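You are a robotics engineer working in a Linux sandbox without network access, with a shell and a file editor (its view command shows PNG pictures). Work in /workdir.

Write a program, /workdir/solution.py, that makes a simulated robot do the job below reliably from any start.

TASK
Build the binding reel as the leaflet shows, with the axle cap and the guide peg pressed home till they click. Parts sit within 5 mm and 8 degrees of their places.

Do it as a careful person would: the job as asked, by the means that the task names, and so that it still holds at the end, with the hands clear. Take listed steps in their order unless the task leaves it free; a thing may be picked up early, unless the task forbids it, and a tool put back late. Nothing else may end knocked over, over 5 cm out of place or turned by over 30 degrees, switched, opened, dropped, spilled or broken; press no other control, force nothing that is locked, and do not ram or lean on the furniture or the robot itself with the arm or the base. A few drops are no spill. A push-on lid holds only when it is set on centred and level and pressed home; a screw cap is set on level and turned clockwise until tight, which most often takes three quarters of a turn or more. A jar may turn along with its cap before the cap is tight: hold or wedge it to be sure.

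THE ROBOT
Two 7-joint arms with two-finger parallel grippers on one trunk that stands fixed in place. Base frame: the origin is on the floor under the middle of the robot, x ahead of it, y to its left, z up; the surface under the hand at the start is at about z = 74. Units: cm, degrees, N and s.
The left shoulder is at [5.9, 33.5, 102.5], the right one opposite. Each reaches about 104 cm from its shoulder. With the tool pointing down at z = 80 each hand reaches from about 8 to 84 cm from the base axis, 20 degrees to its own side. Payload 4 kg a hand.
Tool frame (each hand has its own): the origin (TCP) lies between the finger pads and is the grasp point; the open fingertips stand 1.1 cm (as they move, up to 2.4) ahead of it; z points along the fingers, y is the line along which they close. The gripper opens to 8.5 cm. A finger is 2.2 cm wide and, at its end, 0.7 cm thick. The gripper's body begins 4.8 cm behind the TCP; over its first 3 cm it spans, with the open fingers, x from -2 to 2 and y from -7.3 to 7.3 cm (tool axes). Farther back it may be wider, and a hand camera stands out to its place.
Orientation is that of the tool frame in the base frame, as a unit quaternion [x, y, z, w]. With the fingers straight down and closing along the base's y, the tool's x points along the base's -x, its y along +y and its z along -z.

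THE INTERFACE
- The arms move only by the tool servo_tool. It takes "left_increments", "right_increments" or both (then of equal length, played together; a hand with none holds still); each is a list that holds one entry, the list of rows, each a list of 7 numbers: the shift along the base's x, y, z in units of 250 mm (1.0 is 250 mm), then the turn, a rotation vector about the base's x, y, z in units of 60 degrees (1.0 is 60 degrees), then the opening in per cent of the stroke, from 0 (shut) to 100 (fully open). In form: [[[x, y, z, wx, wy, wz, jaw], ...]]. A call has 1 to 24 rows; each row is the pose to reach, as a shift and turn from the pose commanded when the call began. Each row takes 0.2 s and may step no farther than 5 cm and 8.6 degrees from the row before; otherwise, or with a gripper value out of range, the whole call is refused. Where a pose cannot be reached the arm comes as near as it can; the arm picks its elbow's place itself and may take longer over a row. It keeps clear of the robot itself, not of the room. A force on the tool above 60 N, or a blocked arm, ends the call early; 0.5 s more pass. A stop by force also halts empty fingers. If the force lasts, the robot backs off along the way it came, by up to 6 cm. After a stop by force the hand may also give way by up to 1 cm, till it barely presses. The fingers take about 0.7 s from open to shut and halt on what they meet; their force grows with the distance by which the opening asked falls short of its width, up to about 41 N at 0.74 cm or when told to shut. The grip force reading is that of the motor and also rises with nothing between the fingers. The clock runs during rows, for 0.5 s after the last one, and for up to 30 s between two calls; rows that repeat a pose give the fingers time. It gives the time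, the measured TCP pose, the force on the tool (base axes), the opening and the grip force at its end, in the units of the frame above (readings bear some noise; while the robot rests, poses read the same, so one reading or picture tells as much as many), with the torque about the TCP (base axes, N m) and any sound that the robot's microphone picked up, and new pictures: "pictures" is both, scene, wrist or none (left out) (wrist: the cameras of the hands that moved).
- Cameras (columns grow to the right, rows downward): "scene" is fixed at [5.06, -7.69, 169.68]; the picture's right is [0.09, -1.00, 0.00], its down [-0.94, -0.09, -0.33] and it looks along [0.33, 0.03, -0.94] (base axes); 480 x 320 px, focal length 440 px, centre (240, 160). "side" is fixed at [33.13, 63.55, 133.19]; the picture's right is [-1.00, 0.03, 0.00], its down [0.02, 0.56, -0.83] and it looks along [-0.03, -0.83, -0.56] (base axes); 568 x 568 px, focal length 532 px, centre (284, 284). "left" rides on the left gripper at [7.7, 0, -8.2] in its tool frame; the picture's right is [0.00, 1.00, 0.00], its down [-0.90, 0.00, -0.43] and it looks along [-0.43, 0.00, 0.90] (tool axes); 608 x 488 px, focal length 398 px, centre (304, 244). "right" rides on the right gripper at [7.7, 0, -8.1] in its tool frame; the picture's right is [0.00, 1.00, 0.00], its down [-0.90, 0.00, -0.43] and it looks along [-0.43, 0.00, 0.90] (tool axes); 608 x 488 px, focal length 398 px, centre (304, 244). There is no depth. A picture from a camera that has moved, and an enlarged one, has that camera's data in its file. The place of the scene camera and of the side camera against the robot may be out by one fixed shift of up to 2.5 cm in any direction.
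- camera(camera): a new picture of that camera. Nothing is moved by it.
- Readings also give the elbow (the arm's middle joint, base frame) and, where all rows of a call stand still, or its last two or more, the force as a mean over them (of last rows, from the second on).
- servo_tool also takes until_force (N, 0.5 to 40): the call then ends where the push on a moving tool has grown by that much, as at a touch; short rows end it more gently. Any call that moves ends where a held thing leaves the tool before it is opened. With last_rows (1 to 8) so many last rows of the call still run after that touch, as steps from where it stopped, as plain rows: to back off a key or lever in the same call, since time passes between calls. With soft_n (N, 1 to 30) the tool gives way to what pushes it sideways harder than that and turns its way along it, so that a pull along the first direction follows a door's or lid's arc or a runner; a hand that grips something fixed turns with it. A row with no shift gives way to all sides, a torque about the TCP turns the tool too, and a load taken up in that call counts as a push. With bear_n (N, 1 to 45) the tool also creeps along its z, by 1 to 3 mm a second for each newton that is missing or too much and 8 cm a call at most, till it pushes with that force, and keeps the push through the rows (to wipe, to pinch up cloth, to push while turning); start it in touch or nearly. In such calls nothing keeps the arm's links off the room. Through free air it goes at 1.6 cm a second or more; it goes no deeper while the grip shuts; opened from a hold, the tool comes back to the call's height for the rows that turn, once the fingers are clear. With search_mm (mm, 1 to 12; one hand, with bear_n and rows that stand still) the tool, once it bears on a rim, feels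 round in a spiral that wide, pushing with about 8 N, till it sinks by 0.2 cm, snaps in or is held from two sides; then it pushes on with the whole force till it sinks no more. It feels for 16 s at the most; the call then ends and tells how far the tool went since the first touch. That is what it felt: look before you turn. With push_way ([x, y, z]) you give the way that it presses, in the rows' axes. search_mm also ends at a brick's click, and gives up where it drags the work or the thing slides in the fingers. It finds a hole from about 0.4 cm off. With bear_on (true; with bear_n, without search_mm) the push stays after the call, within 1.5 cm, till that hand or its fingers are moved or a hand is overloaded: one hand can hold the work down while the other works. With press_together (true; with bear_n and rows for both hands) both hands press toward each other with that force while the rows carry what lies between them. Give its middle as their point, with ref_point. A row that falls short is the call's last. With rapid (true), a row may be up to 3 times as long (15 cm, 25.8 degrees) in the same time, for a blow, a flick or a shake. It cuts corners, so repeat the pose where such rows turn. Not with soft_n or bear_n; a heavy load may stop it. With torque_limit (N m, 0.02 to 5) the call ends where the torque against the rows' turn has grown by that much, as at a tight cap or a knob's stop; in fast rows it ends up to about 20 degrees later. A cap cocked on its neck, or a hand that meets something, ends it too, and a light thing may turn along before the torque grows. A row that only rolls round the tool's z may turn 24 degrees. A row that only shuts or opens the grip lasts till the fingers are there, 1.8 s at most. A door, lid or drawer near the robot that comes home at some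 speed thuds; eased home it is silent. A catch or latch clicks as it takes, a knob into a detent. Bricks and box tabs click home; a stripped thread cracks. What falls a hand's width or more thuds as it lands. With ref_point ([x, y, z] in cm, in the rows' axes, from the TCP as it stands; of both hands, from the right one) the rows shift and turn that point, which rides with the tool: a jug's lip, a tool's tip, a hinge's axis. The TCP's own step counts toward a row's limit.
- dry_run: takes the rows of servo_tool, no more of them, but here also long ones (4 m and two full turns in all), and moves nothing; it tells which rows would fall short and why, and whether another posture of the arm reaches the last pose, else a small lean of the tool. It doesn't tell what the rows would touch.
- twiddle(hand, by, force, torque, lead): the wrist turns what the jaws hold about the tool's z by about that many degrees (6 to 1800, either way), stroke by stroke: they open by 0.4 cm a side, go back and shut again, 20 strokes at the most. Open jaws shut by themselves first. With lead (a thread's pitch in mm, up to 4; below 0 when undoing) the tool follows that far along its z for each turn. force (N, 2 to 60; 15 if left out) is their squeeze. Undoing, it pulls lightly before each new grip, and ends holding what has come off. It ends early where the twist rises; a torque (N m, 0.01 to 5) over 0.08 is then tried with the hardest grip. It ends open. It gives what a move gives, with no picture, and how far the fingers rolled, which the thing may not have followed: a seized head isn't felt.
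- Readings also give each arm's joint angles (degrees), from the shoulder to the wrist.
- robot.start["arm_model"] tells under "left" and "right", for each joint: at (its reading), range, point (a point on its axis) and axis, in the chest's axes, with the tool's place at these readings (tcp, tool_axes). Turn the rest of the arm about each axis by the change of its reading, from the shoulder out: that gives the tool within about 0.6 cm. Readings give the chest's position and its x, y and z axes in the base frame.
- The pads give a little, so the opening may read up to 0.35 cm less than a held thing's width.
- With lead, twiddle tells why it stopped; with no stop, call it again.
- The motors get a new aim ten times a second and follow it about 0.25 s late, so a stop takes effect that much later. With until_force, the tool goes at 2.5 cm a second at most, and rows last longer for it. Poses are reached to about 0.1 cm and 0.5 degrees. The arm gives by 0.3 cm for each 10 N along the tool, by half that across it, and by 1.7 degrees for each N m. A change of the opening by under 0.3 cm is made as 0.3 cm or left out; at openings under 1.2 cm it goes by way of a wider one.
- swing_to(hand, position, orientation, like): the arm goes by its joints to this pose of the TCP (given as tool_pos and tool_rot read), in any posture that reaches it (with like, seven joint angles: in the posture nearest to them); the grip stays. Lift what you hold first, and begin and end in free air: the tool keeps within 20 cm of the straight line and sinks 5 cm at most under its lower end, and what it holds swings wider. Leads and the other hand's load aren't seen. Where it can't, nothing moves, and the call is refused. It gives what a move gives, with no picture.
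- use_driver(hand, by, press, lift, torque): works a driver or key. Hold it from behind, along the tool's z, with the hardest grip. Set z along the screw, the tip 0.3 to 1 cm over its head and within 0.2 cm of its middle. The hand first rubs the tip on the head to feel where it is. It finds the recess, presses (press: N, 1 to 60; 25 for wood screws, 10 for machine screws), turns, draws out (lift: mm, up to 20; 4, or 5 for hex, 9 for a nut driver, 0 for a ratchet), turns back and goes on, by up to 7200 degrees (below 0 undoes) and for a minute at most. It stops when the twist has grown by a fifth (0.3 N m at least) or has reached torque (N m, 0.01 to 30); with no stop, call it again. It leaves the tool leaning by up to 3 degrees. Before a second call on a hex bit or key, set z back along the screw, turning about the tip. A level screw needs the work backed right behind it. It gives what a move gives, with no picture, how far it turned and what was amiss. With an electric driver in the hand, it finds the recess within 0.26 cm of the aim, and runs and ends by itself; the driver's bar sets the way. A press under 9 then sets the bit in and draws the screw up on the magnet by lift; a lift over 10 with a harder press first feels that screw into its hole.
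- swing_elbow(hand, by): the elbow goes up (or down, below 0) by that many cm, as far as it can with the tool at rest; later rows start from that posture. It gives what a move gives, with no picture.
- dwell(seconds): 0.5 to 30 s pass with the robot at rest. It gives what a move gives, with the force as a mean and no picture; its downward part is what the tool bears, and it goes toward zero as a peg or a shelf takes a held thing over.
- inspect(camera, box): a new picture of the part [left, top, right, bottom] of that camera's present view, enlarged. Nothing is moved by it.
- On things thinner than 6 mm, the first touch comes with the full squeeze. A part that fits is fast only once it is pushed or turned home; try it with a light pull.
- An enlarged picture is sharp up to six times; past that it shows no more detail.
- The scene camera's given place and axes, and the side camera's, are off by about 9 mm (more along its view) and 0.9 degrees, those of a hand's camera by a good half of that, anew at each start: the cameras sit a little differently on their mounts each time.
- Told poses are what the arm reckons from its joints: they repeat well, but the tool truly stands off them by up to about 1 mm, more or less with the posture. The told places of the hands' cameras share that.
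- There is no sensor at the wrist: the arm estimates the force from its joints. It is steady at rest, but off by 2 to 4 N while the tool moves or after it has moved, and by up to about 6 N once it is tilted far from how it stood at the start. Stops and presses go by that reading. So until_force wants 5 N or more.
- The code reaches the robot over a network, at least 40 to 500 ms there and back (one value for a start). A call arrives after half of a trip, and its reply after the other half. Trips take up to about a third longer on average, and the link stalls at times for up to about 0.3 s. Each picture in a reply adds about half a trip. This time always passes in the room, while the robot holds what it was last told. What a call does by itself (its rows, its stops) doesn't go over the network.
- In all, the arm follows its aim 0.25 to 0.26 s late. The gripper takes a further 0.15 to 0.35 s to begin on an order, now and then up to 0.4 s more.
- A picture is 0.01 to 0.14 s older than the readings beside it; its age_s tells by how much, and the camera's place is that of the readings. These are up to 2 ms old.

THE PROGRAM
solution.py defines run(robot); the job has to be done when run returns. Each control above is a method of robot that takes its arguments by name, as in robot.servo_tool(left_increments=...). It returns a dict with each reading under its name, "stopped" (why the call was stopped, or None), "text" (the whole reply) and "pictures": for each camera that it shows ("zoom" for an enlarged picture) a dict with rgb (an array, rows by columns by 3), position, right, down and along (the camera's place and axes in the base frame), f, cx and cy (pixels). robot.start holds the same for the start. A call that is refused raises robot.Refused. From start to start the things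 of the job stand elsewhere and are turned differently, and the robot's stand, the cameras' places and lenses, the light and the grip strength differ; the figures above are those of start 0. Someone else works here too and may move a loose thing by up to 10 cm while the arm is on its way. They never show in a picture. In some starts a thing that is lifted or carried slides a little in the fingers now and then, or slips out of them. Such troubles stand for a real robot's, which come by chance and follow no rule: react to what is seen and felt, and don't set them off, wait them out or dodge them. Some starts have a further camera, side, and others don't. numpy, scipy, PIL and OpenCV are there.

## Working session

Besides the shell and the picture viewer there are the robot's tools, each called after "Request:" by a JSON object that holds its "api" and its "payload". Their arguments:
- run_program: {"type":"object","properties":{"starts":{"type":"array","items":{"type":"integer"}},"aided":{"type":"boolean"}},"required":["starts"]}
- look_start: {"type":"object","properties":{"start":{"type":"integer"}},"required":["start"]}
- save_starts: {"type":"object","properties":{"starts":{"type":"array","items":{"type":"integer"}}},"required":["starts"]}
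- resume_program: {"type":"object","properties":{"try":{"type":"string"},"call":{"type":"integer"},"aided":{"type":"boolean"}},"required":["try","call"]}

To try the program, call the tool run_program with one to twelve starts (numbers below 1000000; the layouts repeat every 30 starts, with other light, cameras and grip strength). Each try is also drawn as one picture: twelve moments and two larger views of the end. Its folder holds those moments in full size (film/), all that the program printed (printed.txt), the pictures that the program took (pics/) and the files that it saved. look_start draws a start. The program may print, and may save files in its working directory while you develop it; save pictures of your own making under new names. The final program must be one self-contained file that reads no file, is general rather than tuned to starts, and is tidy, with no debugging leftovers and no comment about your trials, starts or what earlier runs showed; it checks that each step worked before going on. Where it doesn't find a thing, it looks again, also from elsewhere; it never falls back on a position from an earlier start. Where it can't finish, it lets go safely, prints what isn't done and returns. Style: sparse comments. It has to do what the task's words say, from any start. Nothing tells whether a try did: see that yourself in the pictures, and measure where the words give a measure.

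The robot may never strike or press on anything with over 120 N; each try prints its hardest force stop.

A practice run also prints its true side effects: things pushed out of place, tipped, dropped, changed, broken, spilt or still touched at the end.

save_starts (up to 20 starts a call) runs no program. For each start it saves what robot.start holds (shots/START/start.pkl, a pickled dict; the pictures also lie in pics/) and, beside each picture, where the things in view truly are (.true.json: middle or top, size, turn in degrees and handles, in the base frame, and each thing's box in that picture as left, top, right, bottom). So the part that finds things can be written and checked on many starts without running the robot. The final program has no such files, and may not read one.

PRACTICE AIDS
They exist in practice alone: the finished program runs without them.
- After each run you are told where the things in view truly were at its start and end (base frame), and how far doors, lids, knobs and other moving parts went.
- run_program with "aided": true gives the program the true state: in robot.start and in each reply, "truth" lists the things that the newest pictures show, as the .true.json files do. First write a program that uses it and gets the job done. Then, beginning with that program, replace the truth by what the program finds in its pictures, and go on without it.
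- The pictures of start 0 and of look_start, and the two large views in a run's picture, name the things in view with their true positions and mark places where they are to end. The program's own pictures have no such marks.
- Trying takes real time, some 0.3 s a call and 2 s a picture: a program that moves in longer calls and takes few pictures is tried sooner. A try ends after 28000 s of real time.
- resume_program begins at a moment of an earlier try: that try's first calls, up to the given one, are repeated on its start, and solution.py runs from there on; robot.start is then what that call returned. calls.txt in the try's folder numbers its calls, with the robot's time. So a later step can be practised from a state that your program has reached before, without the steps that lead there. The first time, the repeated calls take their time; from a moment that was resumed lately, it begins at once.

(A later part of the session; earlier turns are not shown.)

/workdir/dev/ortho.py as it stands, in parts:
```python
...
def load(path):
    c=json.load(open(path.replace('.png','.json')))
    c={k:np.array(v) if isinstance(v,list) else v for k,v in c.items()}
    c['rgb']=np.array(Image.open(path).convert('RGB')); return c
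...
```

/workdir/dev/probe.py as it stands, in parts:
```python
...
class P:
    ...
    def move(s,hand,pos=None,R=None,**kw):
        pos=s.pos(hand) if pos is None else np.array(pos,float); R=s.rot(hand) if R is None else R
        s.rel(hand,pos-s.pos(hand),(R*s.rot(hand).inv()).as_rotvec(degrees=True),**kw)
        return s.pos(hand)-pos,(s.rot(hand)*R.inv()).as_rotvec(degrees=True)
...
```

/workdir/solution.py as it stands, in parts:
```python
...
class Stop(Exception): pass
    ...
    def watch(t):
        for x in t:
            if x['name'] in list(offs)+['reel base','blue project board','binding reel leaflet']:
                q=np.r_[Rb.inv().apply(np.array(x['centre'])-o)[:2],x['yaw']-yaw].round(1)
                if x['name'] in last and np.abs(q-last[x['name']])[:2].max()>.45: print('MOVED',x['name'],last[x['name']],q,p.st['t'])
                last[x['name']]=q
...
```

```bash
cd /workdir; ls; ls dev runs; cat dev/probe.py; cat solution.py
```

```text
dev
pics
runs
shots
solution.py
start0
dev:
__pycache__
mont.py
ortho.py
probe.py

runs:
003_start1
004_start1
005_start1
006_start1
007_start3
008_start3
009_start3
010_start3
011_start2
011_start4
011_start5
011_start6
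import numpy as np, os, pickle
from scipy.spatial.transform import Rotation as Rot
np.set_printoptions(precision=3,suppress=True,linewidth=170)
def Rz(a): return Rot.from_euler('z',a,degrees=True)
def Ry(a): return Rot.from_euler('y',a,degrees=True)
def Rx(a): return Rot.from_euler('x',a,degrees=True)
def down(phi,tilt=0): return Rz(phi)*Ry(tilt)*Rx(180)
class P:
    def __init__(s,robot):
        s.r=robot; s.st=robot.start
        s.j={h:min(100,s.st[h+'_opening']/8.5*100) for h in('left','right')}
    def pos(s,h): return np.array(s.st[h+'_tool_pos'])
    def rot(s,h): return Rot.from_quat(s.st[h+'_tool_rot'])
    def rel(s,hand,d=(0,0,0),rv=(0,0,0),jaw=None,step=4,hold=0,**kw):
        if jaw is not None: s.j[hand]=jaw/8.5*100
        d=np.array(d,float); rv=np.array(rv,float)
        n=int(max(np.linalg.norm(d)/step, np.linalg.norm(rv)/8.3))+1
        rows=[list(d*(i+1)/n/25)+list(rv*(i+1)/n/60)+[min(100,s.j[hand])] for i in range(n)]
        rows+=[rows[-1]]*hold
        s.st=s.r.servo_tool(**{hand+'_increments':[rows]},**kw)
        if s.st['stopped']: print('!!',s.st['stopped'][:75]) if 'as was asked' not in s.st['stopped'] else None
        return s.st
    def move(s,hand,pos=None,R=None,**kw):
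        pos=s.pos(hand) if pos is None else np.array(pos,float); R=s.rot(hand) if R is None else R
        s.rel(hand,pos-s.pos(hand),(R*s.rot(hand).inv()).as_rotvec(degrees=True),**kw)
        return s.pos(hand)-pos,(s.rot(hand)*R.inv()).as_rotvec(degrees=True)
    def show(s,h,tag=''):
        t=s.st; print(tag,h,t['t'],s.pos(h),'F',t[h+'_wrist_force'],'T',t[h+'_ft_torque'],'o',t[h+'_opening'],t[h+'_grasp_force'],'j',t[h+'_joint angles'],'e',t[h+'_elbow'],{k:v for k,v in t.items() if not k.startswith(('left','right','chest','stopped')) and k not in('text','pictures','truth','t','stopped')})
    def truth(s,name):
        t=s.r.camera(camera='scene')['truth']
        return [(x['centre'],x['yaw'],x['tilt']) for x in t if x['name']==name]
    def view(s,hand,target,R,dist,zoom=None):
        c=np.array([7.7,0,-8.15]); a=np.array([-0.4314,0,0.9022])
        pos=np.array(target)-R.apply(c+a*dist)
        e=s.move(hand,pos,R,pictures='wrist',hold=1)
        s.show(hand,str(e))
        if zoom:
            w,h=304/zoom,244/zoom
            s.r.inspect(camera=hand,box=[int(304-w),int(244-h),int(304+w),int(244+h)])

class Log:
    def __init__(s,robot):
        s._r=robot; s.start=robot.start; s.Refused=robot.Refused; s.log=[('start',{},robot.start)]; s.tag=''
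    def __getattr__(s,n):
        def f(**k):
            r=getattr(s._r,n)(**k); s.log.append((n,dict(k,tag=s.tag),r)); return r
        return f
    def save(s):
        pickle.dump(s.log,open('log.pkl','wb'))
import sys; sys.path.insert(0,'/workdir/dev')
from probe import *
def ext(w): return 2.4-1.3*(w/8.5)**2
class Stop(Exception): pass
def run(robot):
    robot=Log(robot)
    try: job(robot)
    except Stop as e: print('STOP',e)
    finally: robot.save()
def job(robot):
    p=P(robot); L,R='left','right'
    T={x['name']:x for x in robot.start['truth']}
    d=np.array(T['upright holder']['centre'])-T['disc holder']['centre']
    yaw=np.degrees(np.arctan2(d[1],d[0])); Rb=Rz(yaw)
    offs={'upright holder':(22,8.5),'disc holder':(-21,8.5),'axle rest':(19,-7.5),'roll rest':(-20,-7.5),'peg holder':(-4,-9.5)}
    o=np.mean([np.array(T[k]['centre'])-Rb.apply([*v,0]) for k,v in offs.items()],0); o[2]=0
    B=lambda x,y,z: o+Rb.apply([x,y,z])
    dn=lambda phi,t=0: down(yaw+phi,t)
    ux=Rb.apply([1,0,0]); Z=np.array([0,0,1.]); H=84.6
    last={}
    def watch(t):
        for x in t:
            if x['name'] in list(offs)+['reel base','blue project board','binding reel leaflet']:
                q=np.r_[Rb.inv().apply(np.array(x['centre'])-o)[:2],x['yaw']-yaw].round(1)
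                if x['name'] in last and np.abs(q-last[x['name']])[:2].max()>.45: print('MOVED',x['name'],last[x['name']],q,p.st['t'])
                last[x['name']]=q
    watch(robot.start['truth'])
    def where(name,near,t=None):
        t=t or robot.camera(camera='scene')['truth']; watch(t)
        c=[x for x in t if x['name']==name]
        if not c: return None,None
        x=min(c,key=lambda x:np.linalg.norm(x['centre']-near))
        return np.array(x['centre']),x['tilt']
    def err(tag,name,near,t=None):
        c,tilt=where(name,near,t)
        if c is None: print(tag,name,'unseen'); return np.zeros(3)
        print(tag,name.split()[-1],Rb.inv().apply(c-near).round(1),tilt,end='; '); return c-near
    def shot(h,tag,pt=None,z=3):
        robot.tag=tag
        r=robot.camera(camera=h); c=r['pictures'][h]; watch(r['truth'])
        if pt is not None:
            d=pt-c['position']; u=304+398*(d@c['right'])/(d@c['along']); v=244+398*(d@c['down'])/(d@c['along'])
            w,hh=304/z,244/z; u=np.clip(u,w,608-w); v=np.clip(v,hh,488-hh)
            robot.inspect(camera=h,box=[int(u-w),int(v-hh),int(u+w),int(v+hh)])
        robot.tag=''
        return r['truth']
    def held(h):
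        if p.st[h+'_opening']<.3: raise Stop('dropped at %s'%p.st['t'])
    def fine(h,pos,Rr):
        for k in range(6):
            e,r=p.move(h,pos,Rr) if k==0 else p.move(h,pos)
            if np.linalg.norm(e)<.05: break
    F=lambda h: Rb.inv().apply(p.st[h+'_wrist_force']).round(0)
    for h in (L,R):
        j=p.st[h+'_joint angles'][6]
        p.rel(h,rv=[0,0,(170 if h==L else -170)*np.sign(j)])
    for h in (L,R):
        if h==L: p.move(R,B(24,5,103),dn(90))
        for phi,t in ((0,-10),(90,-10),(170,-10)):
            p.move(h,B(1,5,95),dn(phi,t)); shot(h,'cal')
        if h==L: p.move(L,B(-24,0,105),dn(135))
    p.move(R,B(22,5,100),dn(90))
    for x0,x1 in ((24.8,2.9),(19.2,8.5)):
        p.move(R,B(x0,8.5,97),dn(0),jaw=6.5); shot(R,'pre upright',B(x0,8.5,82),2)
        g=86.4-2.8+ext(5)
        p.move(R,B(x0,8.5,g)); p.rel(R,jaw=0); grip=p.st['right_grasp_force']
        p.move(R,B(x0,8.5,g+13)); p.move(R,B(x1,5,g+13)); p.move(R,B(x1,5,g+4)); held(R)
        e=err('held','reel upright',B(x1,5,84.8),shot(R,'held upright',B(x1,5,84),2))
        fine(R,B(x1,5,g+2.5)-e,dn(0)); shot(R,'hover upright',B(x1,5,77.4),3); g-=e[2]
        p.rel(R,[0,0,-3],until_force=7,step=.3); print('touch %.2f'%(p.pos(R)[2]-g),end='; ')
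        if p.pos(R)[2]-g>1.5:
            p.rel(R,hold=1,bear_n=10,search_mm=4); print('search %.2f'%(p.pos(R)[2]-g),end='; ')
            p.rel(R,[0,0,-3],until_force=7,step=.3); print('touch %.2f'%(p.pos(R)[2]-g),end='; ')
        p.rel(R,jaw=6.5); p.rel(R,[0,0,8]); err('set','reel upright',B(x1,5,81),shot(R,'set upright',B(x1,5,82),2)); print('grip',grip)
    Ra=dn(180,-30); tz=Ra.apply([0,0,1])
    p.move(R,B(20.8,-7.5,98),dn(90),jaw=3)
    p.move(R,B(20.8,-7.5,80.92)-tz*10,Ra); shot(R,'pre axle',B(19,-7.5,81),1.5)
    p.move(R,B(20.8,-7.5,80.92)-tz*1.2); p.rel(R,jaw=0); print('elbow',p.st['right_elbow'],o.round(),end='; ')
    p.rel(R,[0,0,8]); shot(R,'held axle',B(14,-7.5,89),3)
    at=lambda x,z=H: B(x+8.7,5,z)-tz*1.2
    p.move(R,at(11,89)); p.move(R,at(11)); held(R); e=err('held','crank axle',B(19.4,5,H-1.9),shot(R,'before axle',B(10,5,H),3))
    fine(R,at(9.5)-e,Ra); shot(R,'hover axle',B(10,5,H),4)
    p.rel(R,-ux*7.2,until_force=8,step=.3); print(F(R),end=' '); err('in','crank axle',B(10.7,5,H-1.9),shot(R,'in axle',B(5,5,H),2))
    p.rel(R,jaw=3); p.rel(R,-tz*8); shot(R,'released axle',B(9,5,H),2)
    p.rel(R,ux*7,jaw=0)
    p.move(R,B(17.5,5,H)-tz*2.4+ux*1+Z*.5); shot(R,'brace',B(15,5,H),2)
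    p.move(R,B(9.95,5,H)-tz*2.4+ux*.95+Z*.55,until_force=8,step=.4); print(F(R),end=' '); err('home','crank axle',B(4.5,5,H-1.9),shot(R,'home',B(10,5,H),2)); print()
    def slide(name,src,x1,phi,opening,up,half,back=0):
        Rg=dn(phi); src0=src; src=src-ux*back
        p.move(L,src+Z*(up+13),Rg,jaw=opening); err('pre',name,src0,shot(L,'pre '+name,src,2.5))
        p.move(L,src+Z*up); p.rel(L,jaw=0); err('gripped',name,src0,shot(L,'gripped '+name))
        p.move(L,B(*Rb.inv().apply(src-o)[:2],92+up)); p.move(L,B(-11-back,5,92+up)); shot(L,'high '+name)
        p.move(L,B(-11-back,5,H+up)); held(L); e=err('held',name,B(-11,5,H),shot(L,'held '+name,B(-8,5,H),2))+ux*back
        fine(L,B(-4.2-half,5,H+up)-e,Rg); shot(L,'hover '+name,B(-4-half,5,H),2 if half>1.2 else 3)
        p.move(L,B(x1,5,H+up)-e,until_force=8,step=.35); print(F(L),F(R),end=' '); err('slid',name,B(x1,5,H),shot(L,'on '+name))
    def leave(name,opening,x1):
        p.rel(L,jaw=opening); p.rel(L,[0,0,8]); t=shot(L,'set '+name,B(-2,5,H),2.5); err('set',name,B(x1,5,H),t); err('','crank axle',B(4.5,5,H-1.9),t); print()
    slide('reel disc',B(-19,8.5,79.65),1.9,90,2.2,5.2,.3); leave('reel disc',1.6,1.9)
    slide('coral binding roll',B(-24,-7.5,78.35),-.05,180,7.5,.7,1.6); leave('coral binding roll',7,-.05)
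    slide('reel disc',B(-23,8.5,79.65),-2,90,2.2,5.2,.3); leave('reel disc',1.6,-2)
    slide('axle cap',B(-16,-7.5,76.77),-3.5,180,4.5,1.45,1.0,.3); print()
    for k in range(9):
        p.rel(L,ux*.2,hold=2); print('(%.2f %d %d)'%(Rb.inv().apply(p.pos(L)-o)[0],F(L)[0],F(R)[0]),end='')
        if 'click' in p.st['text']: print({k:v for k,v in p.st.items() if 'click' in str(v) and k!='text'}); break
        if abs(F(L)[0])>42: break
    p.rel(L,-ux*.1); p.rel(R,ux*.5)
    leave('axle cap',4,-3.5)
    p.rel(R,ux*2); p.rel(R,[0,0,10]); p.move(R,B(22,5,100),dn(90))
    src=B(-4,-9.5,81.7); Rg=dn(180,15); tz=Rg.apply([0,0,1]); off=-tz*1.0-ux*.2
    p.move(L,src+Z*14+off,Rg,jaw=4); shot(L,'pre peg',src-Z*3,2.5)
    p.move(L,src+off); p.rel(L,jaw=0)
    p.rel(L,[0,0,4]); p.move(L,B(-6,-.8,85)+off); held(L); e=err('held','guide peg',B(-6,-.8,82.3),shot(L,'held peg',B(-5,-.8,80),2.5))
    fine(L,B(-3.55,-.8,84)+off-e,Rg); shot(L,'hover peg',B(-3.55,-.8,78),4)
    p.rel(L,[0,0,-2],until_force=8,step=.3)
    for k in range(9):
        print('(%.2f %d)'%(p.pos(L)[2]-off[2]+e[2]-6.3,F(L)[2]),end='')
        if 'click' in p.st['text']: print('click'); break
        if abs(F(L)[2])>42: break
        p.rel(L,[0,0,-.25],hold=2)
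    p.rel(L,Z*.5,jaw=3);p.rel(L,-tz*8); err('set','guide peg',B(-3.55,-.8,79.6),shot(L,'set peg',B(-4,-.8,80),2.5)); print()
```

View /workdir/start0/pics/000_scene.png

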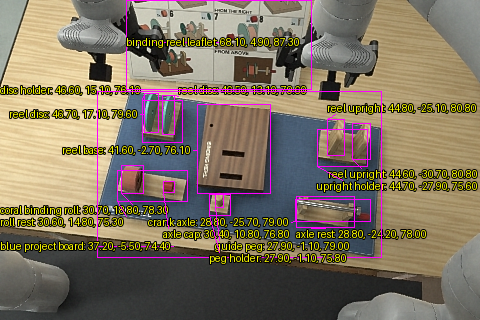

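```bash
cd /workdir; sed -i 's|n=int(max(np.linalg.norm(d)/step, np.linalg.norm(rv)/8.3))+1|n=min(24-hold,int(max(np.linalg.norm(d)/step, np.linalg.norm(rv)/8.3))+1)|' dev/probe.py; grep -n "n=min" dev/probe.py
```

```text
17:        n=min(24-hold,int(max(np.linalg.norm(d)/step, np.linalg.norm(rv)/8.3))+1)
```

Request:
{"api": "run_program", "payload": {"starts": [2,4], "aided": true}}

```text
start 2: the program ran to its end; ended at 48 s after 25 calls; force stops 0; side effects: none; picture: runs/012_start2/film.png
truly, at the start (base frame, cm): reel base middle [51.1, 0.7, 76.1], turned -89.0 degrees; reel upright middle [54.9, -17.5, 80.8], turned -89.0 degrees; reel upright middle [54.9, -23.1, 80.8], turned -89.0 degrees; crank axle middle [38.9, -19.0, 79.0], turned -88.0 degrees; reel disc middle [54.3, 24.7, 79.6], turned 3.0 degrees; reel disc middle [54.3, 20.7, 79.6], turned 3.0 degrees; coral binding roll middle [38.3, 25.5, 78.3], turned 65.0 degrees; axle cap middle [38.4, 17.5, 76.8], turned 170.0 degrees; guide peg middle [36.5, 5.5, 79.0], turned -89.0 degrees; disc holder middle [54.3, 22.7, 76.1], turned -89.0 degrees; roll rest middle [38.3, 21.5, 75.3], turned -89.0 degrees; axle rest middle [38.9, -17.5, 78.0], turned -89.0 degrees; upright holder middle [54.9, -20.3, 75.6], turned -89.0 degrees; blue project board middle [46.1, 1.6, 74.4], turned -89.0 degrees; peg holder middle [36.5, 5.5, 75.8], turned -89.0 degrees
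truly, at the end (base frame, cm): reel base middle [51.1, 0.7, 76.1], turned -89.0 degrees; reel upright middle [54.8, -17.5, 80.8], turned -90.0 degrees; reel upright middle [54.9, -23.1, 80.8], turned -91.0 degrees; crank axle middle [38.9, -19.0, 79.0], turned -88.0 degrees; reel disc middle [54.3, 24.7, 79.6], turned 3.0 degrees; reel disc middle [54.3, 20.7, 79.6], turned 3.0 degrees; coral binding roll middle [38.3, 25.5, 78.3], turned 65.0 degrees; axle cap middle [38.4, 17.5, 76.8], turned 170.0 degrees; guide peg middle [36.5, 5.5, 79.0], turned -89.0 degrees; blue project board middle [46.1, 1.6, 74.4], turned -89.0 degrees; peg holder middle [36.5, 5.5, 75.8], turned -89.0 degrees; upright holder middle [54.8, -20.3, 75.6], turned -90.0 degrees; axle rest middle [38.9, -17.5, 78.0], turned -89.0 degrees; disc holder middle [54.3, 22.7, 76.1], turned -89.0 degrees; binding reel leaflet middle [80.2, -0.7, 87.3], turned -79.0 degrees; roll rest middle [38.3, 21.5, 75.3], turned -89.0 degrees
!! stopped in row 4 (right hand): the held thing left the tool; the commanded 
STOP dropped at 47.7

start 4: the program ran to its end; ended at 261 s after 230 calls; force stops 0; side effects: none; picture: runs/012_start4/film.png
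truly, at the start (base frame, cm): reel base middle [52.1, -0.7, 76.1], turned -92.0 degrees; reel upright middle [55.0, -19.0, 80.8], turned -92.0 degrees; reel upright middle [54.8, -24.6, 80.8], turned -92.0 degrees; crank axle middle [39.0, -19.8, 79.0], turned -91.0 degrees; reel disc middle [56.4, 23.2, 79.6], turned 1.0 degrees; reel disc middle [56.3, 19.2, 79.6], turned 0.0 degrees; coral binding roll middle [40.4, 24.7, 78.3], turned 62.0 degrees; axle cap middle [40.2, 16.7, 76.8], turned 167.0 degrees; guide peg middle [37.8, 4.8, 79.0], turned -92.0 degrees; upright holder middle [54.9, -21.8, 75.6], turned -92.0 degrees; axle rest middle [39.0, -18.3, 78.0], turned -92.0 degrees; disc holder middle [56.3, 21.2, 76.1], turned -92.0 degrees; roll rest middle [40.3, 20.7, 75.3], turned -92.0 degrees; blue project board middle [47.1, 0.5, 74.4], turned -92.0 degrees; peg holder middle [37.8, 4.8, 75.8], turned -92.0 degrees; binding reel leaflet middle [77.9, 10.7, 87.3], turned -85.0 degrees
truly, at the end (base frame, cm): reel base middle [52.1, -0.7, 76.1], turned -93.0 degrees; reel upright middle [51.5, -5.9, 82.4], turned -93.0 degrees; reel upright middle [52.0, -2.7, 81.0], turned -93.0 degrees; crank axle middle [53.2, -16.9, 76.7], turned 123.0 degrees; reel disc middle [52.5, 6.3, 77.7], turned -93.0 degrees; reel disc middle [52.1, -1.8, 81.8], turned 85.0 degrees; coral binding roll middle [52.3, 0.1, 80.1], turned 67.0 degrees; axle cap middle [52.3, 11.6, 75.8], turned -63.0 degrees; guide peg middle [46.5, 4.1, 79.6], turned -92.0 degrees; blue project board middle [47.2, 0.5, 74.4], turned -92.0 degrees; peg holder middle [37.8, 4.8, 75.8], turned -92.0 degrees; roll rest middle [40.3, 20.7, 75.3], turned -92.0 degrees; disc holder middle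 [56.3, 21.2, 76.1], turned -92.0 degrees; upright holder middle [55.0, -21.9, 75.6], turned -92.0 degrees; axle rest middle [39.0, -18.3, 78.0], turned -92.0 degrees; binding reel leaflet middle [77.9, 10.7, 87.3], turned -85.0 degrees
held upright [ 0.1 -0.1  0. ] 0; touch 2.11; search 0.11; touch 0.10; set upright [ 0.3 -0.   0. ] 0; grip 40.3
held upright [ 0.1 -0.2  0. ] 0; touch 2.23; search 2.02; touch 2.03; set upright [-2.2 -0.3  1.3] 28; grip 40.3
elbow [27.11, -49.8, 134.8] [47.  0.  0.]; held axle [0.  0.  0.1] 90; [-0.  1.  0.] in axle [3.4 0.1 0. ] 90; [-0.  1. -0.] home axle [12.7  1.6 -6. ] 81; 
pre disc [-0.   0.1 -0.1] 90; gripped disc [-0.   0.1 -0.1] 90; held disc [0.1 0.  0. ] 90; [-1.  1.  0.] [ 0.  1. -0.] slid disc [-0.1  0.   0. ] 90; set disc [-0.1  0.  -2.8] 91;  axle [12.7  1.6 -6. ] 81; 
pre roll [ 0. -0. -0.] 90; gripped roll [ 0. -0. -0.] 90; held roll [-0.1  0.   0. ] 90; [-1.  0. -1.] [-0.  1. -1.] slid roll [-0. -0.  0.] 90; set roll [-0.   0.2 -4.5] 90;  axle [12.7  1.6 -6. ] 81; 
pre disc [-0.   0.  -0.1] 90; gripped disc [-0.   0.  -0.1] 90; held disc [ 0.  -0.1  0. ] 90; [ 0. -0.  0.] [-0.  2. -1.] slid disc [0.  0.1 0.1] 90; set disc [-0.1  0.1 -2.7] 90;  axle [12.7  1.6 -6. ] 81; 
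pre cap [0. 0. 0.] 90; gripped cap [0. 0. 0.] 90; held cap [ 0.  -0.1  0.1] 90; [ 0.  0. -0.] [-1.  2. -0.] slid cap [ 0.   0.1 -0.2] 90; 
(-3.61 1 -1)(-3.44 -1 -1)(-3.16 0 -1)(-3.06 -1 -1)(-2.95 -3 -1)(-2.80 -5 -1)(-2.33 -1 -1)(-2.12 -1 -1)(-1.90 -1 -1)set cap [-7.8 -0.2 -8.8] 0;  axle [12.7  1.6 -6. ] 81; 
held peg [ 0.1 -0.   0. ] 1; (76.39 -1)(76.39 3)(76.39 7)(76.32 10)(76.01 8)(75.95 14)(75.95 18)(75.93 22)(75.72 22)set peg [-0.1  0.   0. ] 1;
```

View /workdir/runs/012_start4/film.png

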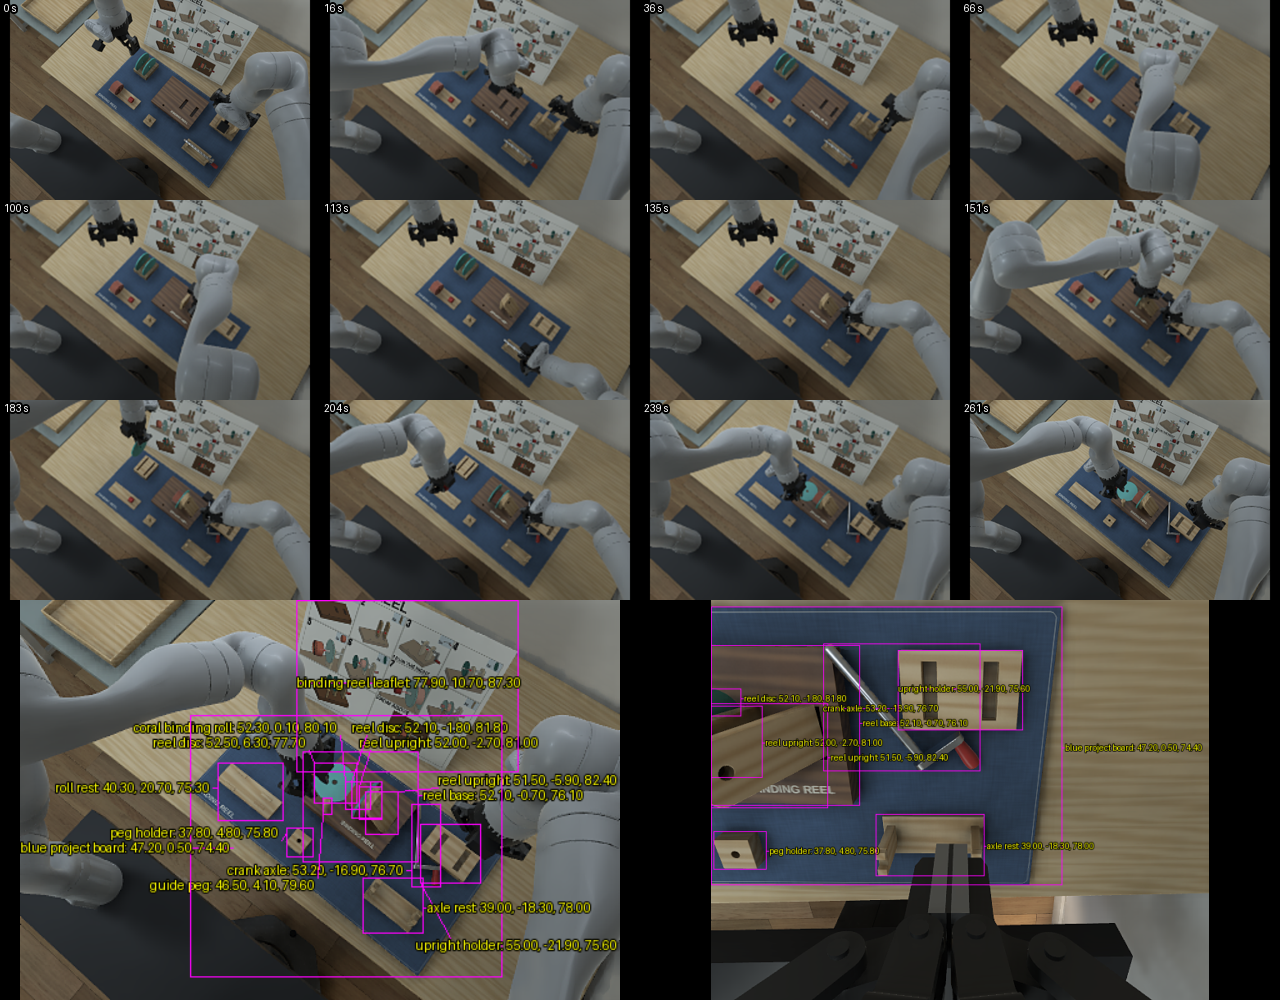

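```bash
cd /workdir; ls runs/012_start4/pics | head -100; cat dev/mont.py; head -60 runs/012_start4/calls.txt | cut -c1-200
```

```text
000_left.json
000_left.png
000_right.json
000_right.png
000_scene.json
000_scene.png
000_side.json
000_side.png
006_left.json
006_left.png
009_left.json
009_left.png
011_left.json
011_left.png
015_right.json
015_right.png
017_right.json
017_right.png
020_right.json
020_right.png
024_right.json
024_right.png
025_zoom.json
025_zoom.png
032_right.json
032_right.png
033_zoom.json
033_zoom.png
036_right.json
036_right.png
037_zoom.json
037_zoom.png
044_right.json
044_right.png
045_zoom.json
045_zoom.png
048_right.json
048_right.png
049_zoom.json
049_zoom.png
056_right.json
056_right.png
057_zoom.json
057_zoom.png
060_right.json
060_right.png
061_zoom.json
061_zoom.png
068_right.json
068_right.png
069_zoom.json
069_zoom.png
073_right.json
073_right.png
074_zoom.json
074_zoom.png
079_right.json
079_right.png
080_zoom.json
080_zoom.png
083_right.json
083_right.png
084_zoom.json
084_zoom.png
090_right.json
090_right.png
091_zoom.json
091_zoom.png
093_right.json
093_right.png
094_zoom.json
094_zoom.png
098_right.json
098_right.png
099_zoom.json
099_zoom.png
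102_right.json
102_right.png
103_zoom.json
103_zoom.png
106_right.json
106_right.png
107_zoom.json
107_zoom.png
109_left.json
109_left.png
110_zoom.json
110_zoom.png
113_left.json
113_left.png
117_left.json
117_left.png
119_left.json
119_left.png
120_zoom.json
120_zoom.png
123_left.json
123_left.png
124_zoom.json
124_zoom.png
import sys,glob
from PIL import Image, ImageDraw
def mont(fs,out='/tmp/m.png',cols=3,w=608,h=488):
    n=len(fs); rows=(n+cols-1)//cols
    W=Image.new('RGB',(w*min(cols,n),h*rows))
    for i,f in enumerate(fs):
        im=Image.open(f).convert('RGB'); s=min(w/im.width,h/im.height)
        im=im.resize((int(im.width*s),int(im.height*s)),Image.LANCZOS)
        ImageDraw.Draw(im).text((4,4),'/'.join(f.split('/')[-3::2]),fill=(255,255,0))
        W.paste(im,((i%cols)*w,(i//cols)*h))
    W.save(out)
if __name__=='__main__':
    a=sys.argv[1:]; cols=3; sc=1
    while a[0].startswith('-'):
        if a[0]=='-c': cols=int(a[1])
        if a[0]=='-s': sc=float(a[1])
        a=a[2:]
    mont(a,cols=cols,w=int(608*sc),h=int(488*sc))
1 4.8 s servo_tool
2 9.6 s servo_tool
3 10.6 s servo_tool
4 13.4 s servo_tool
5 13.5 s camera
6 16.4 s servo_tool
7 16.5 s camera
8 19.2 s servo_tool
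9 19.3 s camera
10 21.4 s servo_tool
11 24.3 s servo_tool
12 24.4 s camera
13 27.3 s servo_tool
14 27.4 s camera
15 30.1 s servo_tool
16 30.2 s camera
17 32.9 s servo_tool
18 35.7 s servo_tool
19 35.8 s camera
20 35.9 s inspect
21 37.2 s servo_tool
22 39.2 s servo_tool
23 40.6 s servo_tool
24 42.4 s servo_tool
25 43.7 s servo_tool
26 43.8 s camera
27 43.9 s inspect
28 44.8 s servo_tool
29 45.6 s servo_tool
30 45.7 s camera
31 45.9 s inspect
32 47.4 s servo_tool
33 66.0 s servo_tool
34 67.2 s servo_tool
35 68.5 s servo_tool
36 69.7 s servo_tool
37 69.8 s camera
38 69.9 s inspect
39 71.6 s servo_tool
40 71.7 s camera
41 71.9 s inspect
42 73.2 s servo_tool
43 74.9 s servo_tool
44 76.5 s servo_tool
45 77.7 s servo_tool
46 78.9 s servo_tool
47 79.0 s camera
48 79.2 s inspect
49 80.0 s servo_tool
50 80.8 s servo_tool
51 81.0 s camera
52 81.1 s inspect
53 82.7 s servo_tool
54 99.9 s servo_tool
55 101.1 s servo_tool
56 102.5 s servo_tool
57 103.8 s servo_tool
58 103.9 s camera
59 104.0 s inspect
60 106.9 s servo_tool
```

```bash
cd /workdir; python3 - <<'E'
import pickle
for s in (2,4,6):
    L=pickle.load(open(f'runs/011_start{s}/log.pkl','rb'))
    print(s,[(i,k['tag']) for i,(n,k,r) in enumerate(L) if k.get('tag') and n=='camera'])
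L=pickle.load(open('runs/012_start4/log.pkl','rb'))
for i,(n,k,r) in list(enumerate(L))[-16:]:
    print(i,n,{a:b for a,b in r.items() if not a.startswith(('left','right','chest')) and a not in('text','pictures','truth')})
print(L[-8][2]['text'])
E
cat runs/011_start2/printed.txt runs/011_start4/printed.txt runs/011_start6/printed.txt| cut -c1-250 | grep -v "^ "
```

```text
2 [(5, 'cal'), (7, 'cal'), (9, 'cal'), (12, 'cal'), (14, 'cal'), (16, 'cal'), (19, 'pre upright'), (26, 'held upright'), (30, 'hover upright'), (35, 'set upright'), (38, 'pre upright'), (45, 'held upright'), (51, 'hover upright'), (56, 'set upright'), (60, 'pre axle'), (65, 'held axle'), (69, 'before axle'), (73, 'hover axle')]
4 [(5, 'cal'), (7, 'cal'), (9, 'cal'), (12, 'cal'), (14, 'cal'), (16, 'cal'), (19, 'pre upright'), (26, 'held upright'), (32, 'hover upright'), (37, 'set upright'), (40, 'pre upright'), (47, 'held upright'), (50, 'hover upright'), (55, 'set upright'), (59, 'pre axle'), (64, 'held axle'), (68, 'before axle'), (76, 'hover axle')]
6 [(5, 'cal'), (7, 'cal'), (9, 'cal'), (12, 'cal'), (14, 'cal'), (16, 'cal'), (19, 'pre upright'), (26, 'held upright'), (34, 'hover upright'), (41, 'set upright'), (44, 'pre upright'), (51, 'held upright'), (59, 'hover upright'), (64, 'set upright'), (68, 'pre axle'), (73, 'held axle'), (77, 'before axle'), (85, 'hover axle')]
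215 camera {'stopped': None, 'taken': ''}
216 inspect {'stopped': None, '4.00 times; it has an f, cx and cy of its own': ''}
217 servo_tool {'stopped': "stopped in row 7 (left hand): the force on the tool changed by as much as was asked; the commanded pose now lies on the row's line, as far along as the tool got", 't': 246.8, 'stopped in row 7 (left hand)': "the force on the tool changed by as much as was asked; the commanded pose now lies on the row's line, as far along as the tool got"}
218 servo_tool {'stopped': None, 't': 248.1}
219 servo_tool {'stopped': None, 't': 249.3}
220 servo_tool {'stopped': None, 't': 250.5}
221 servo_tool {'stopped': None, 't': 251.7, 'heard': 'snap'}
222 servo_tool {'stopped': None, 't': 252.9}
223 servo_tool {'stopped': None, 't': 254.1}
224 servo_tool {'stopped': None, 't': 255.3}
225 servo_tool {'stopped': None, 't': 256.6}
226 servo_tool {'stopped': None, 't': 257.8}
227 servo_tool {'stopped': None, 't': 259.1}
228 servo_tool {'stopped': None, 't': 260.3}
229 camera {'stopped': None, 'taken': ''}
230 inspect {'stopped': None, '2.49 times; it has an f, cx and cy of its own': ''}
t: 254.1
left_tool_pos: [46.6, 4.58, 83.22]
left_tool_rot: [0.712, 0.689, -0.095, 0.094]
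left_wrist_force: [-3.5, 2.4, 18.5]
left_mean force: [-3.59, 2.38, 18.54]
left_ft_torque: [-0.21, 0.04, 0.04]
left_opening: 1.77
left_grasp_force: 41.0
left_joint angles: [38.2, 36.5, 17.8, 103.1, -38.4, 42.1, -83.3]
left_elbow: [26.11, 17.91, 136.2]
right_tool_pos: [51.36, -21.68, 100.04]
right_tool_rot: [1.0, -0.019, -0.001, -0.003]
right_wrist_force: [3.0, -0.6, 1.5]
right_mean force: [3.05, -0.61, 1.42]
right_ft_torque: [0.48, 0.48, -0.03]
right_opening: 0.0
right_grasp_force: 32.2
right_joint angles: [7.7, 24.3, -8.9, 84.5, 3.5, 71.6, -19.1]
right_elbow: [23.11, -31.2, 140.89]
left joints allow a turn about the tool's z of: [350.0, -110.0]
chest position: [-0.03, -0.01, 102.48]
chest axes: [[1.0, 0.0, 0.0003], [0.0, 1.0, 0.0], [-0.0003, 0.0, 1.0]]
held upright [-0.  -0.  -0.5] 0; touch 0.28; set upright [0.1 0.1 0. ] 0; grip 29.1
held upright [-0. -0.  0.] 0; touch 0.18; set upright [-0. -0.  0.] 0; grip 28.9
elbow [27.8, -49.62, 134.38] [46.  2.  0.]; held axle [ 0.2 -0.1  0.1] 90; Traceback (most recent call last):
Refused: the rows must be a list of 1 to 24 entries
held upright [-0.1 -0.   0. ] 0; touch 0.18; set upright [0.1 0.1 0. ] 0; grip 40.3
held upright [ 0.1 -0.1 -0.2] 0; touch 0.01; set upright [0. 0. 0.] 0; grip 40.4
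elbow [26.99, -50.42, 134.6] [47.  0.  0.]; held axle [-0.2 -0.   0. ] 90; Traceback (most recent call last):
Refused: the rows must be a list of 1 to 24 entries
held upright [ 0.1 -0.1  0. ] 0; touch 2.15; !! stopped in row 2 (right hand): it sank and bears again, or is held from two
search 0.15; touch 0.15; set upright [ 0.1 -0.   0. ] 0; grip 37.6
held upright [ 0.1 -0.  -0.4] 0; touch 0.19; set upright [ 0.1 -0.   0. ] 0; grip 38.0
!! stopped in row 12 (right hand): the arm was blocked (upper arm on something
elbow [23.01, -61.89, 127.9] [ 53. -14.   0.]; held axle [0.1 0.  0.1] 90; Traceback (most recent call last):
Refused: the rows must be a list of 1 to 24 entries
```

```bash
cd /workdir; python3 - <<'E'
s=open('solution.py').read()
s=s.replace("""    T={x['name']:x for x in robot.start['truth']}
""","""    RES=robot.start.get('t',1)>0
    if RES: p.st=robot.dwell(seconds=.5)
    import pickle,os,re
    T={x['name']:x for x in (robot.camera(camera='scene')['truth']+robot.camera(camera='left')['truth']+robot.camera(camera='right')['truth'] if RES else robot.start['truth'])}
""") if 'RES=' not in s else s
s=s.replace("p=P(robot); L,R='left','right'\n    RES=robot.start.get('t',1)>0\n    if RES: p.st=robot.dwell(seconds=.5)","RES=robot.start.get('t',1)>0\n    if RES: robot.start=robot.dwell(seconds=.5)\n    p=P(robot); L,R='left','right'")
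s=s.replace("for k,v in offs.items()],0)","for k,v in offs.items() if k in T],0)")
s=s.replace("    watch(robot.start['truth'])\n","    watch(T.values())\n")
s=s.replace("    for h in (L,R):\n        j=p.st","    for h in (() if RES else (L,R)):\n        j=p.st")
s=s.replace("    for h in (L,R):\n        if h==L: p.move","    for h in (() if RES else (L,R)):\n        if h==L: p.move")
s=s.replace("    p.move(R,B(22,5,100),dn(90))\n    for x0,x1 in ((24.8,2.9),(19.2,8.5)):","    if not RES: p.move(R,B(22,5,100),dn(90))\n    for x0,x1 in (() if RES else ((24.8,2.9),(19.2,8.5))):")
s=s.replace("if 'click' in p.st['text']: print({k:v for k,v in p.st.items() if 'click' in str(v) and k!='text'}); break","if p.st.get('heard'): print(p.st['heard'],end='')")
s=s.replace("if 'click' in p.st['text']: print('click'); break","if p.st.get('heard'): print(p.st['heard'],end='')")
open('solution.py','w').write(s)
E
sed -n 8,22p solution.py
```

```text
    except Stop as e: print('STOP',e)
    finally: robot.save()
def job(robot):
    RES=robot.start.get('t',1)>0
    if RES: robot.start=robot.dwell(seconds=.5)
    p=P(robot); L,R='left','right'
    import pickle,os,re
    T={x['name']:x for x in (robot.camera(camera='scene')['truth']+robot.camera(camera='left')['truth']+robot.camera(camera='right')['truth'] if RES else robot.start['truth'])}
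    d=np.array(T['upright holder']['centre'])-T['disc holder']['centre']
    yaw=np.degrees(np.arctan2(d[1],d[0])); Rb=Rz(yaw)
    offs={'upright holder':(22,8.5),'disc holder':(-21,8.5),'axle rest':(19,-7.5),'roll rest':(-20,-7.5),'peg holder':(-4,-9.5)}
    o=np.mean([np.array(T[k]['centre'])-Rb.apply([*v,0]) for k,v in offs.items() if k in T],0); o[2]=0
    B=lambda x,y,z: o+Rb.apply([x,y,z])
    dn=lambda phi,t=0: down(yaw+phi,t)
    ux=Rb.apply([1,0,0]); Z=np.array([0,0,1.]); H=84.6
```

Request:
{"api": "resume_program", "payload": {"try": "runs/011_start2", "call": 57, "aided": true}}

```text
start 2: the program ran to its end; ended at 248 s after 178 calls; force stops 0; side effects: none; picture: runs/013_start2/film.png
truly, at the start (base frame, cm): reel base middle [51.1, 0.7, 76.1], turned -89.0 degrees; reel upright middle [54.9, -17.5, 80.8], turned -89.0 degrees; reel upright middle [54.9, -23.1, 80.8], turned -89.0 degrees; crank axle middle [38.9, -19.0, 79.0], turned -88.0 degrees; reel disc middle [54.3, 24.7, 79.6], turned 3.0 degrees; reel disc middle [54.3, 20.7, 79.6], turned 3.0 degrees; coral binding roll middle [38.3, 25.5, 78.3], turned 65.0 degrees; axle cap middle [38.4, 17.5, 76.8], turned 170.0 degrees; guide peg middle [36.5, 5.5, 79.0], turned -89.0 degrees; disc holder middle [54.3, 22.7, 76.1], turned -89.0 degrees; roll rest middle [38.3, 21.5, 75.3], turned -89.0 degrees; axle rest middle [38.9, -17.5, 78.0], turned -89.0 degrees; upright holder middle [54.9, -20.3, 75.6], turned -89.0 degrees; blue project board middle [46.1, 1.6, 74.4], turned -89.0 degrees; peg holder middle [36.5, 5.5, 75.8], turned -89.0 degrees
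truly, at the end (base frame, cm): reel base middle [51.1, 0.8, 76.1], turned -89.0 degrees; reel upright middle [51.3, -6.7, 81.0], turned -89.0 degrees; reel upright middle [51.2, -1.3, 81.0], turned -89.0 degrees; crank axle middle [49.1, -15.8, 76.8], turned 156.0 degrees; reel disc middle [51.1, 3.4, 82.4], turned 84.0 degrees; reel disc middle [51.0, 4.6, 77.7], turned 91.0 degrees; coral binding roll middle [51.0, 0.9, 80.7], turned -58.0 degrees; axle cap middle [51.0, 4.7, 79.2], turned -180.0 degrees; guide peg middle [45.2, 5.2, 79.6], turned -89.0 degrees; peg holder middle [36.5, 5.5, 75.8], turned -89.0 degrees; blue project board middle [46.1, 1.6, 74.4], turned -89.0 degrees; roll rest middle [38.2, 21.5, 75.3], turned -89.0 degrees; disc holder middle [54.3, 22.7, 76.1], turned -89.0 degrees; upright holder middle [54.9, -20.3, 75.6], turned -89.0 degrees; axle rest middle [38.9, -17.5, 78.0], turned -89.0 degrees; binding reel leaflet middle [80.2, -0.7, 87.3], turned -79.0 degrees
elbow [27.78, -49.79, 134.3] [46.  2.  0.]; held axle [-0.  -0.1  0.1] 90; [ 3. -1.  2.] MOVED reel base [1.  5.  0.2] [-5.1  5.   0.2] 98.2
in axle [ 0.3  0.2 -0.1] 91; [ 0. -0.  1.] home axle [ 7.  -1.8 -5.9] 80; 
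pre disc [ 0.  -0.  -0.1] 90; gripped disc [ 0.  -0.  -0.1] 90; held disc [ 0.2  0.1 -0.1] 90; [ 0.  0. -0.] [-0. -0.  1.] MOVED reel base [-5.1  5.   0.2] [-4.   5.   0.2] 124.3
slid disc [-4.7 -0.1  0.1] 89; set disc [-9.6 -0.1 -6.9] 180;  axle [ 8.  -1.9 -5.9] 80; 
pre roll [-0.  0. -0.] 90; gripped roll [-0.  -0.1 -0. ] 90; held roll [-0.  -0.  -0.1] 90; [-2.  0. -1.] [-0.  0.  1.] MOVED reel base [-4.   5.   0.2] [-2.1  5.   0.2] 150.7
slid roll [-2.1 -0.1  0. ] 89; set roll [-2.5 -0.2 -3.9] 90;  axle [ 9.9 -2.  -5.9] 80; 
pre disc [ 0.   0.  -0.1] 90; gripped disc [ 0.1  0.  -0.1] 90; held disc [ 0.1 -0.   0. ] 90; [-2.  1. -0.] [-0.  0.  1.] slid disc [-1.8  0.1  0. ] 88; set disc [-2.2 -0.  -2.2] 79;  axle [10.1 -2.  -5.9] 80; 
pre cap [-0.  0.  0.] 90; gripped cap [-0.  -0.1  0. ] 90; held cap [-0.  -0.2 -0.2] 90; [-4.  1.  1.] [-0. -0.  0.] MOVED reel base [-2.   5.   0.2] [-0.6  4.9  1.2] 193.8
slid cap [-0.1  0.1  0. ] 90; 
(-3.91 -6 0)(-3.58 -6 0)(-3.53 -8 0)(-3.22 -3 0)(-3.11 -5 0)(-2.84 -4 0)(-2.77 -6 0)(-2.42 -5 0)(-2.32 -7 0)MOVED reel base [-0.6  4.9  1.2] [0.9 5.  0.2] 211.2
set cap [ 0.5 -0.  -5.4] 90;  axle [12.9 -2.2 -5.9] 80; 
held peg [ 0.1 -0.   0. ] 1; (76.41 1)(76.41 4)(76.40 10)(76.35 13)(75.96 11)snap(75.95 15)(75.87 18)(75.57 17)(75.34 18)set peg [-0.1 -0.   0. ] 0;
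```

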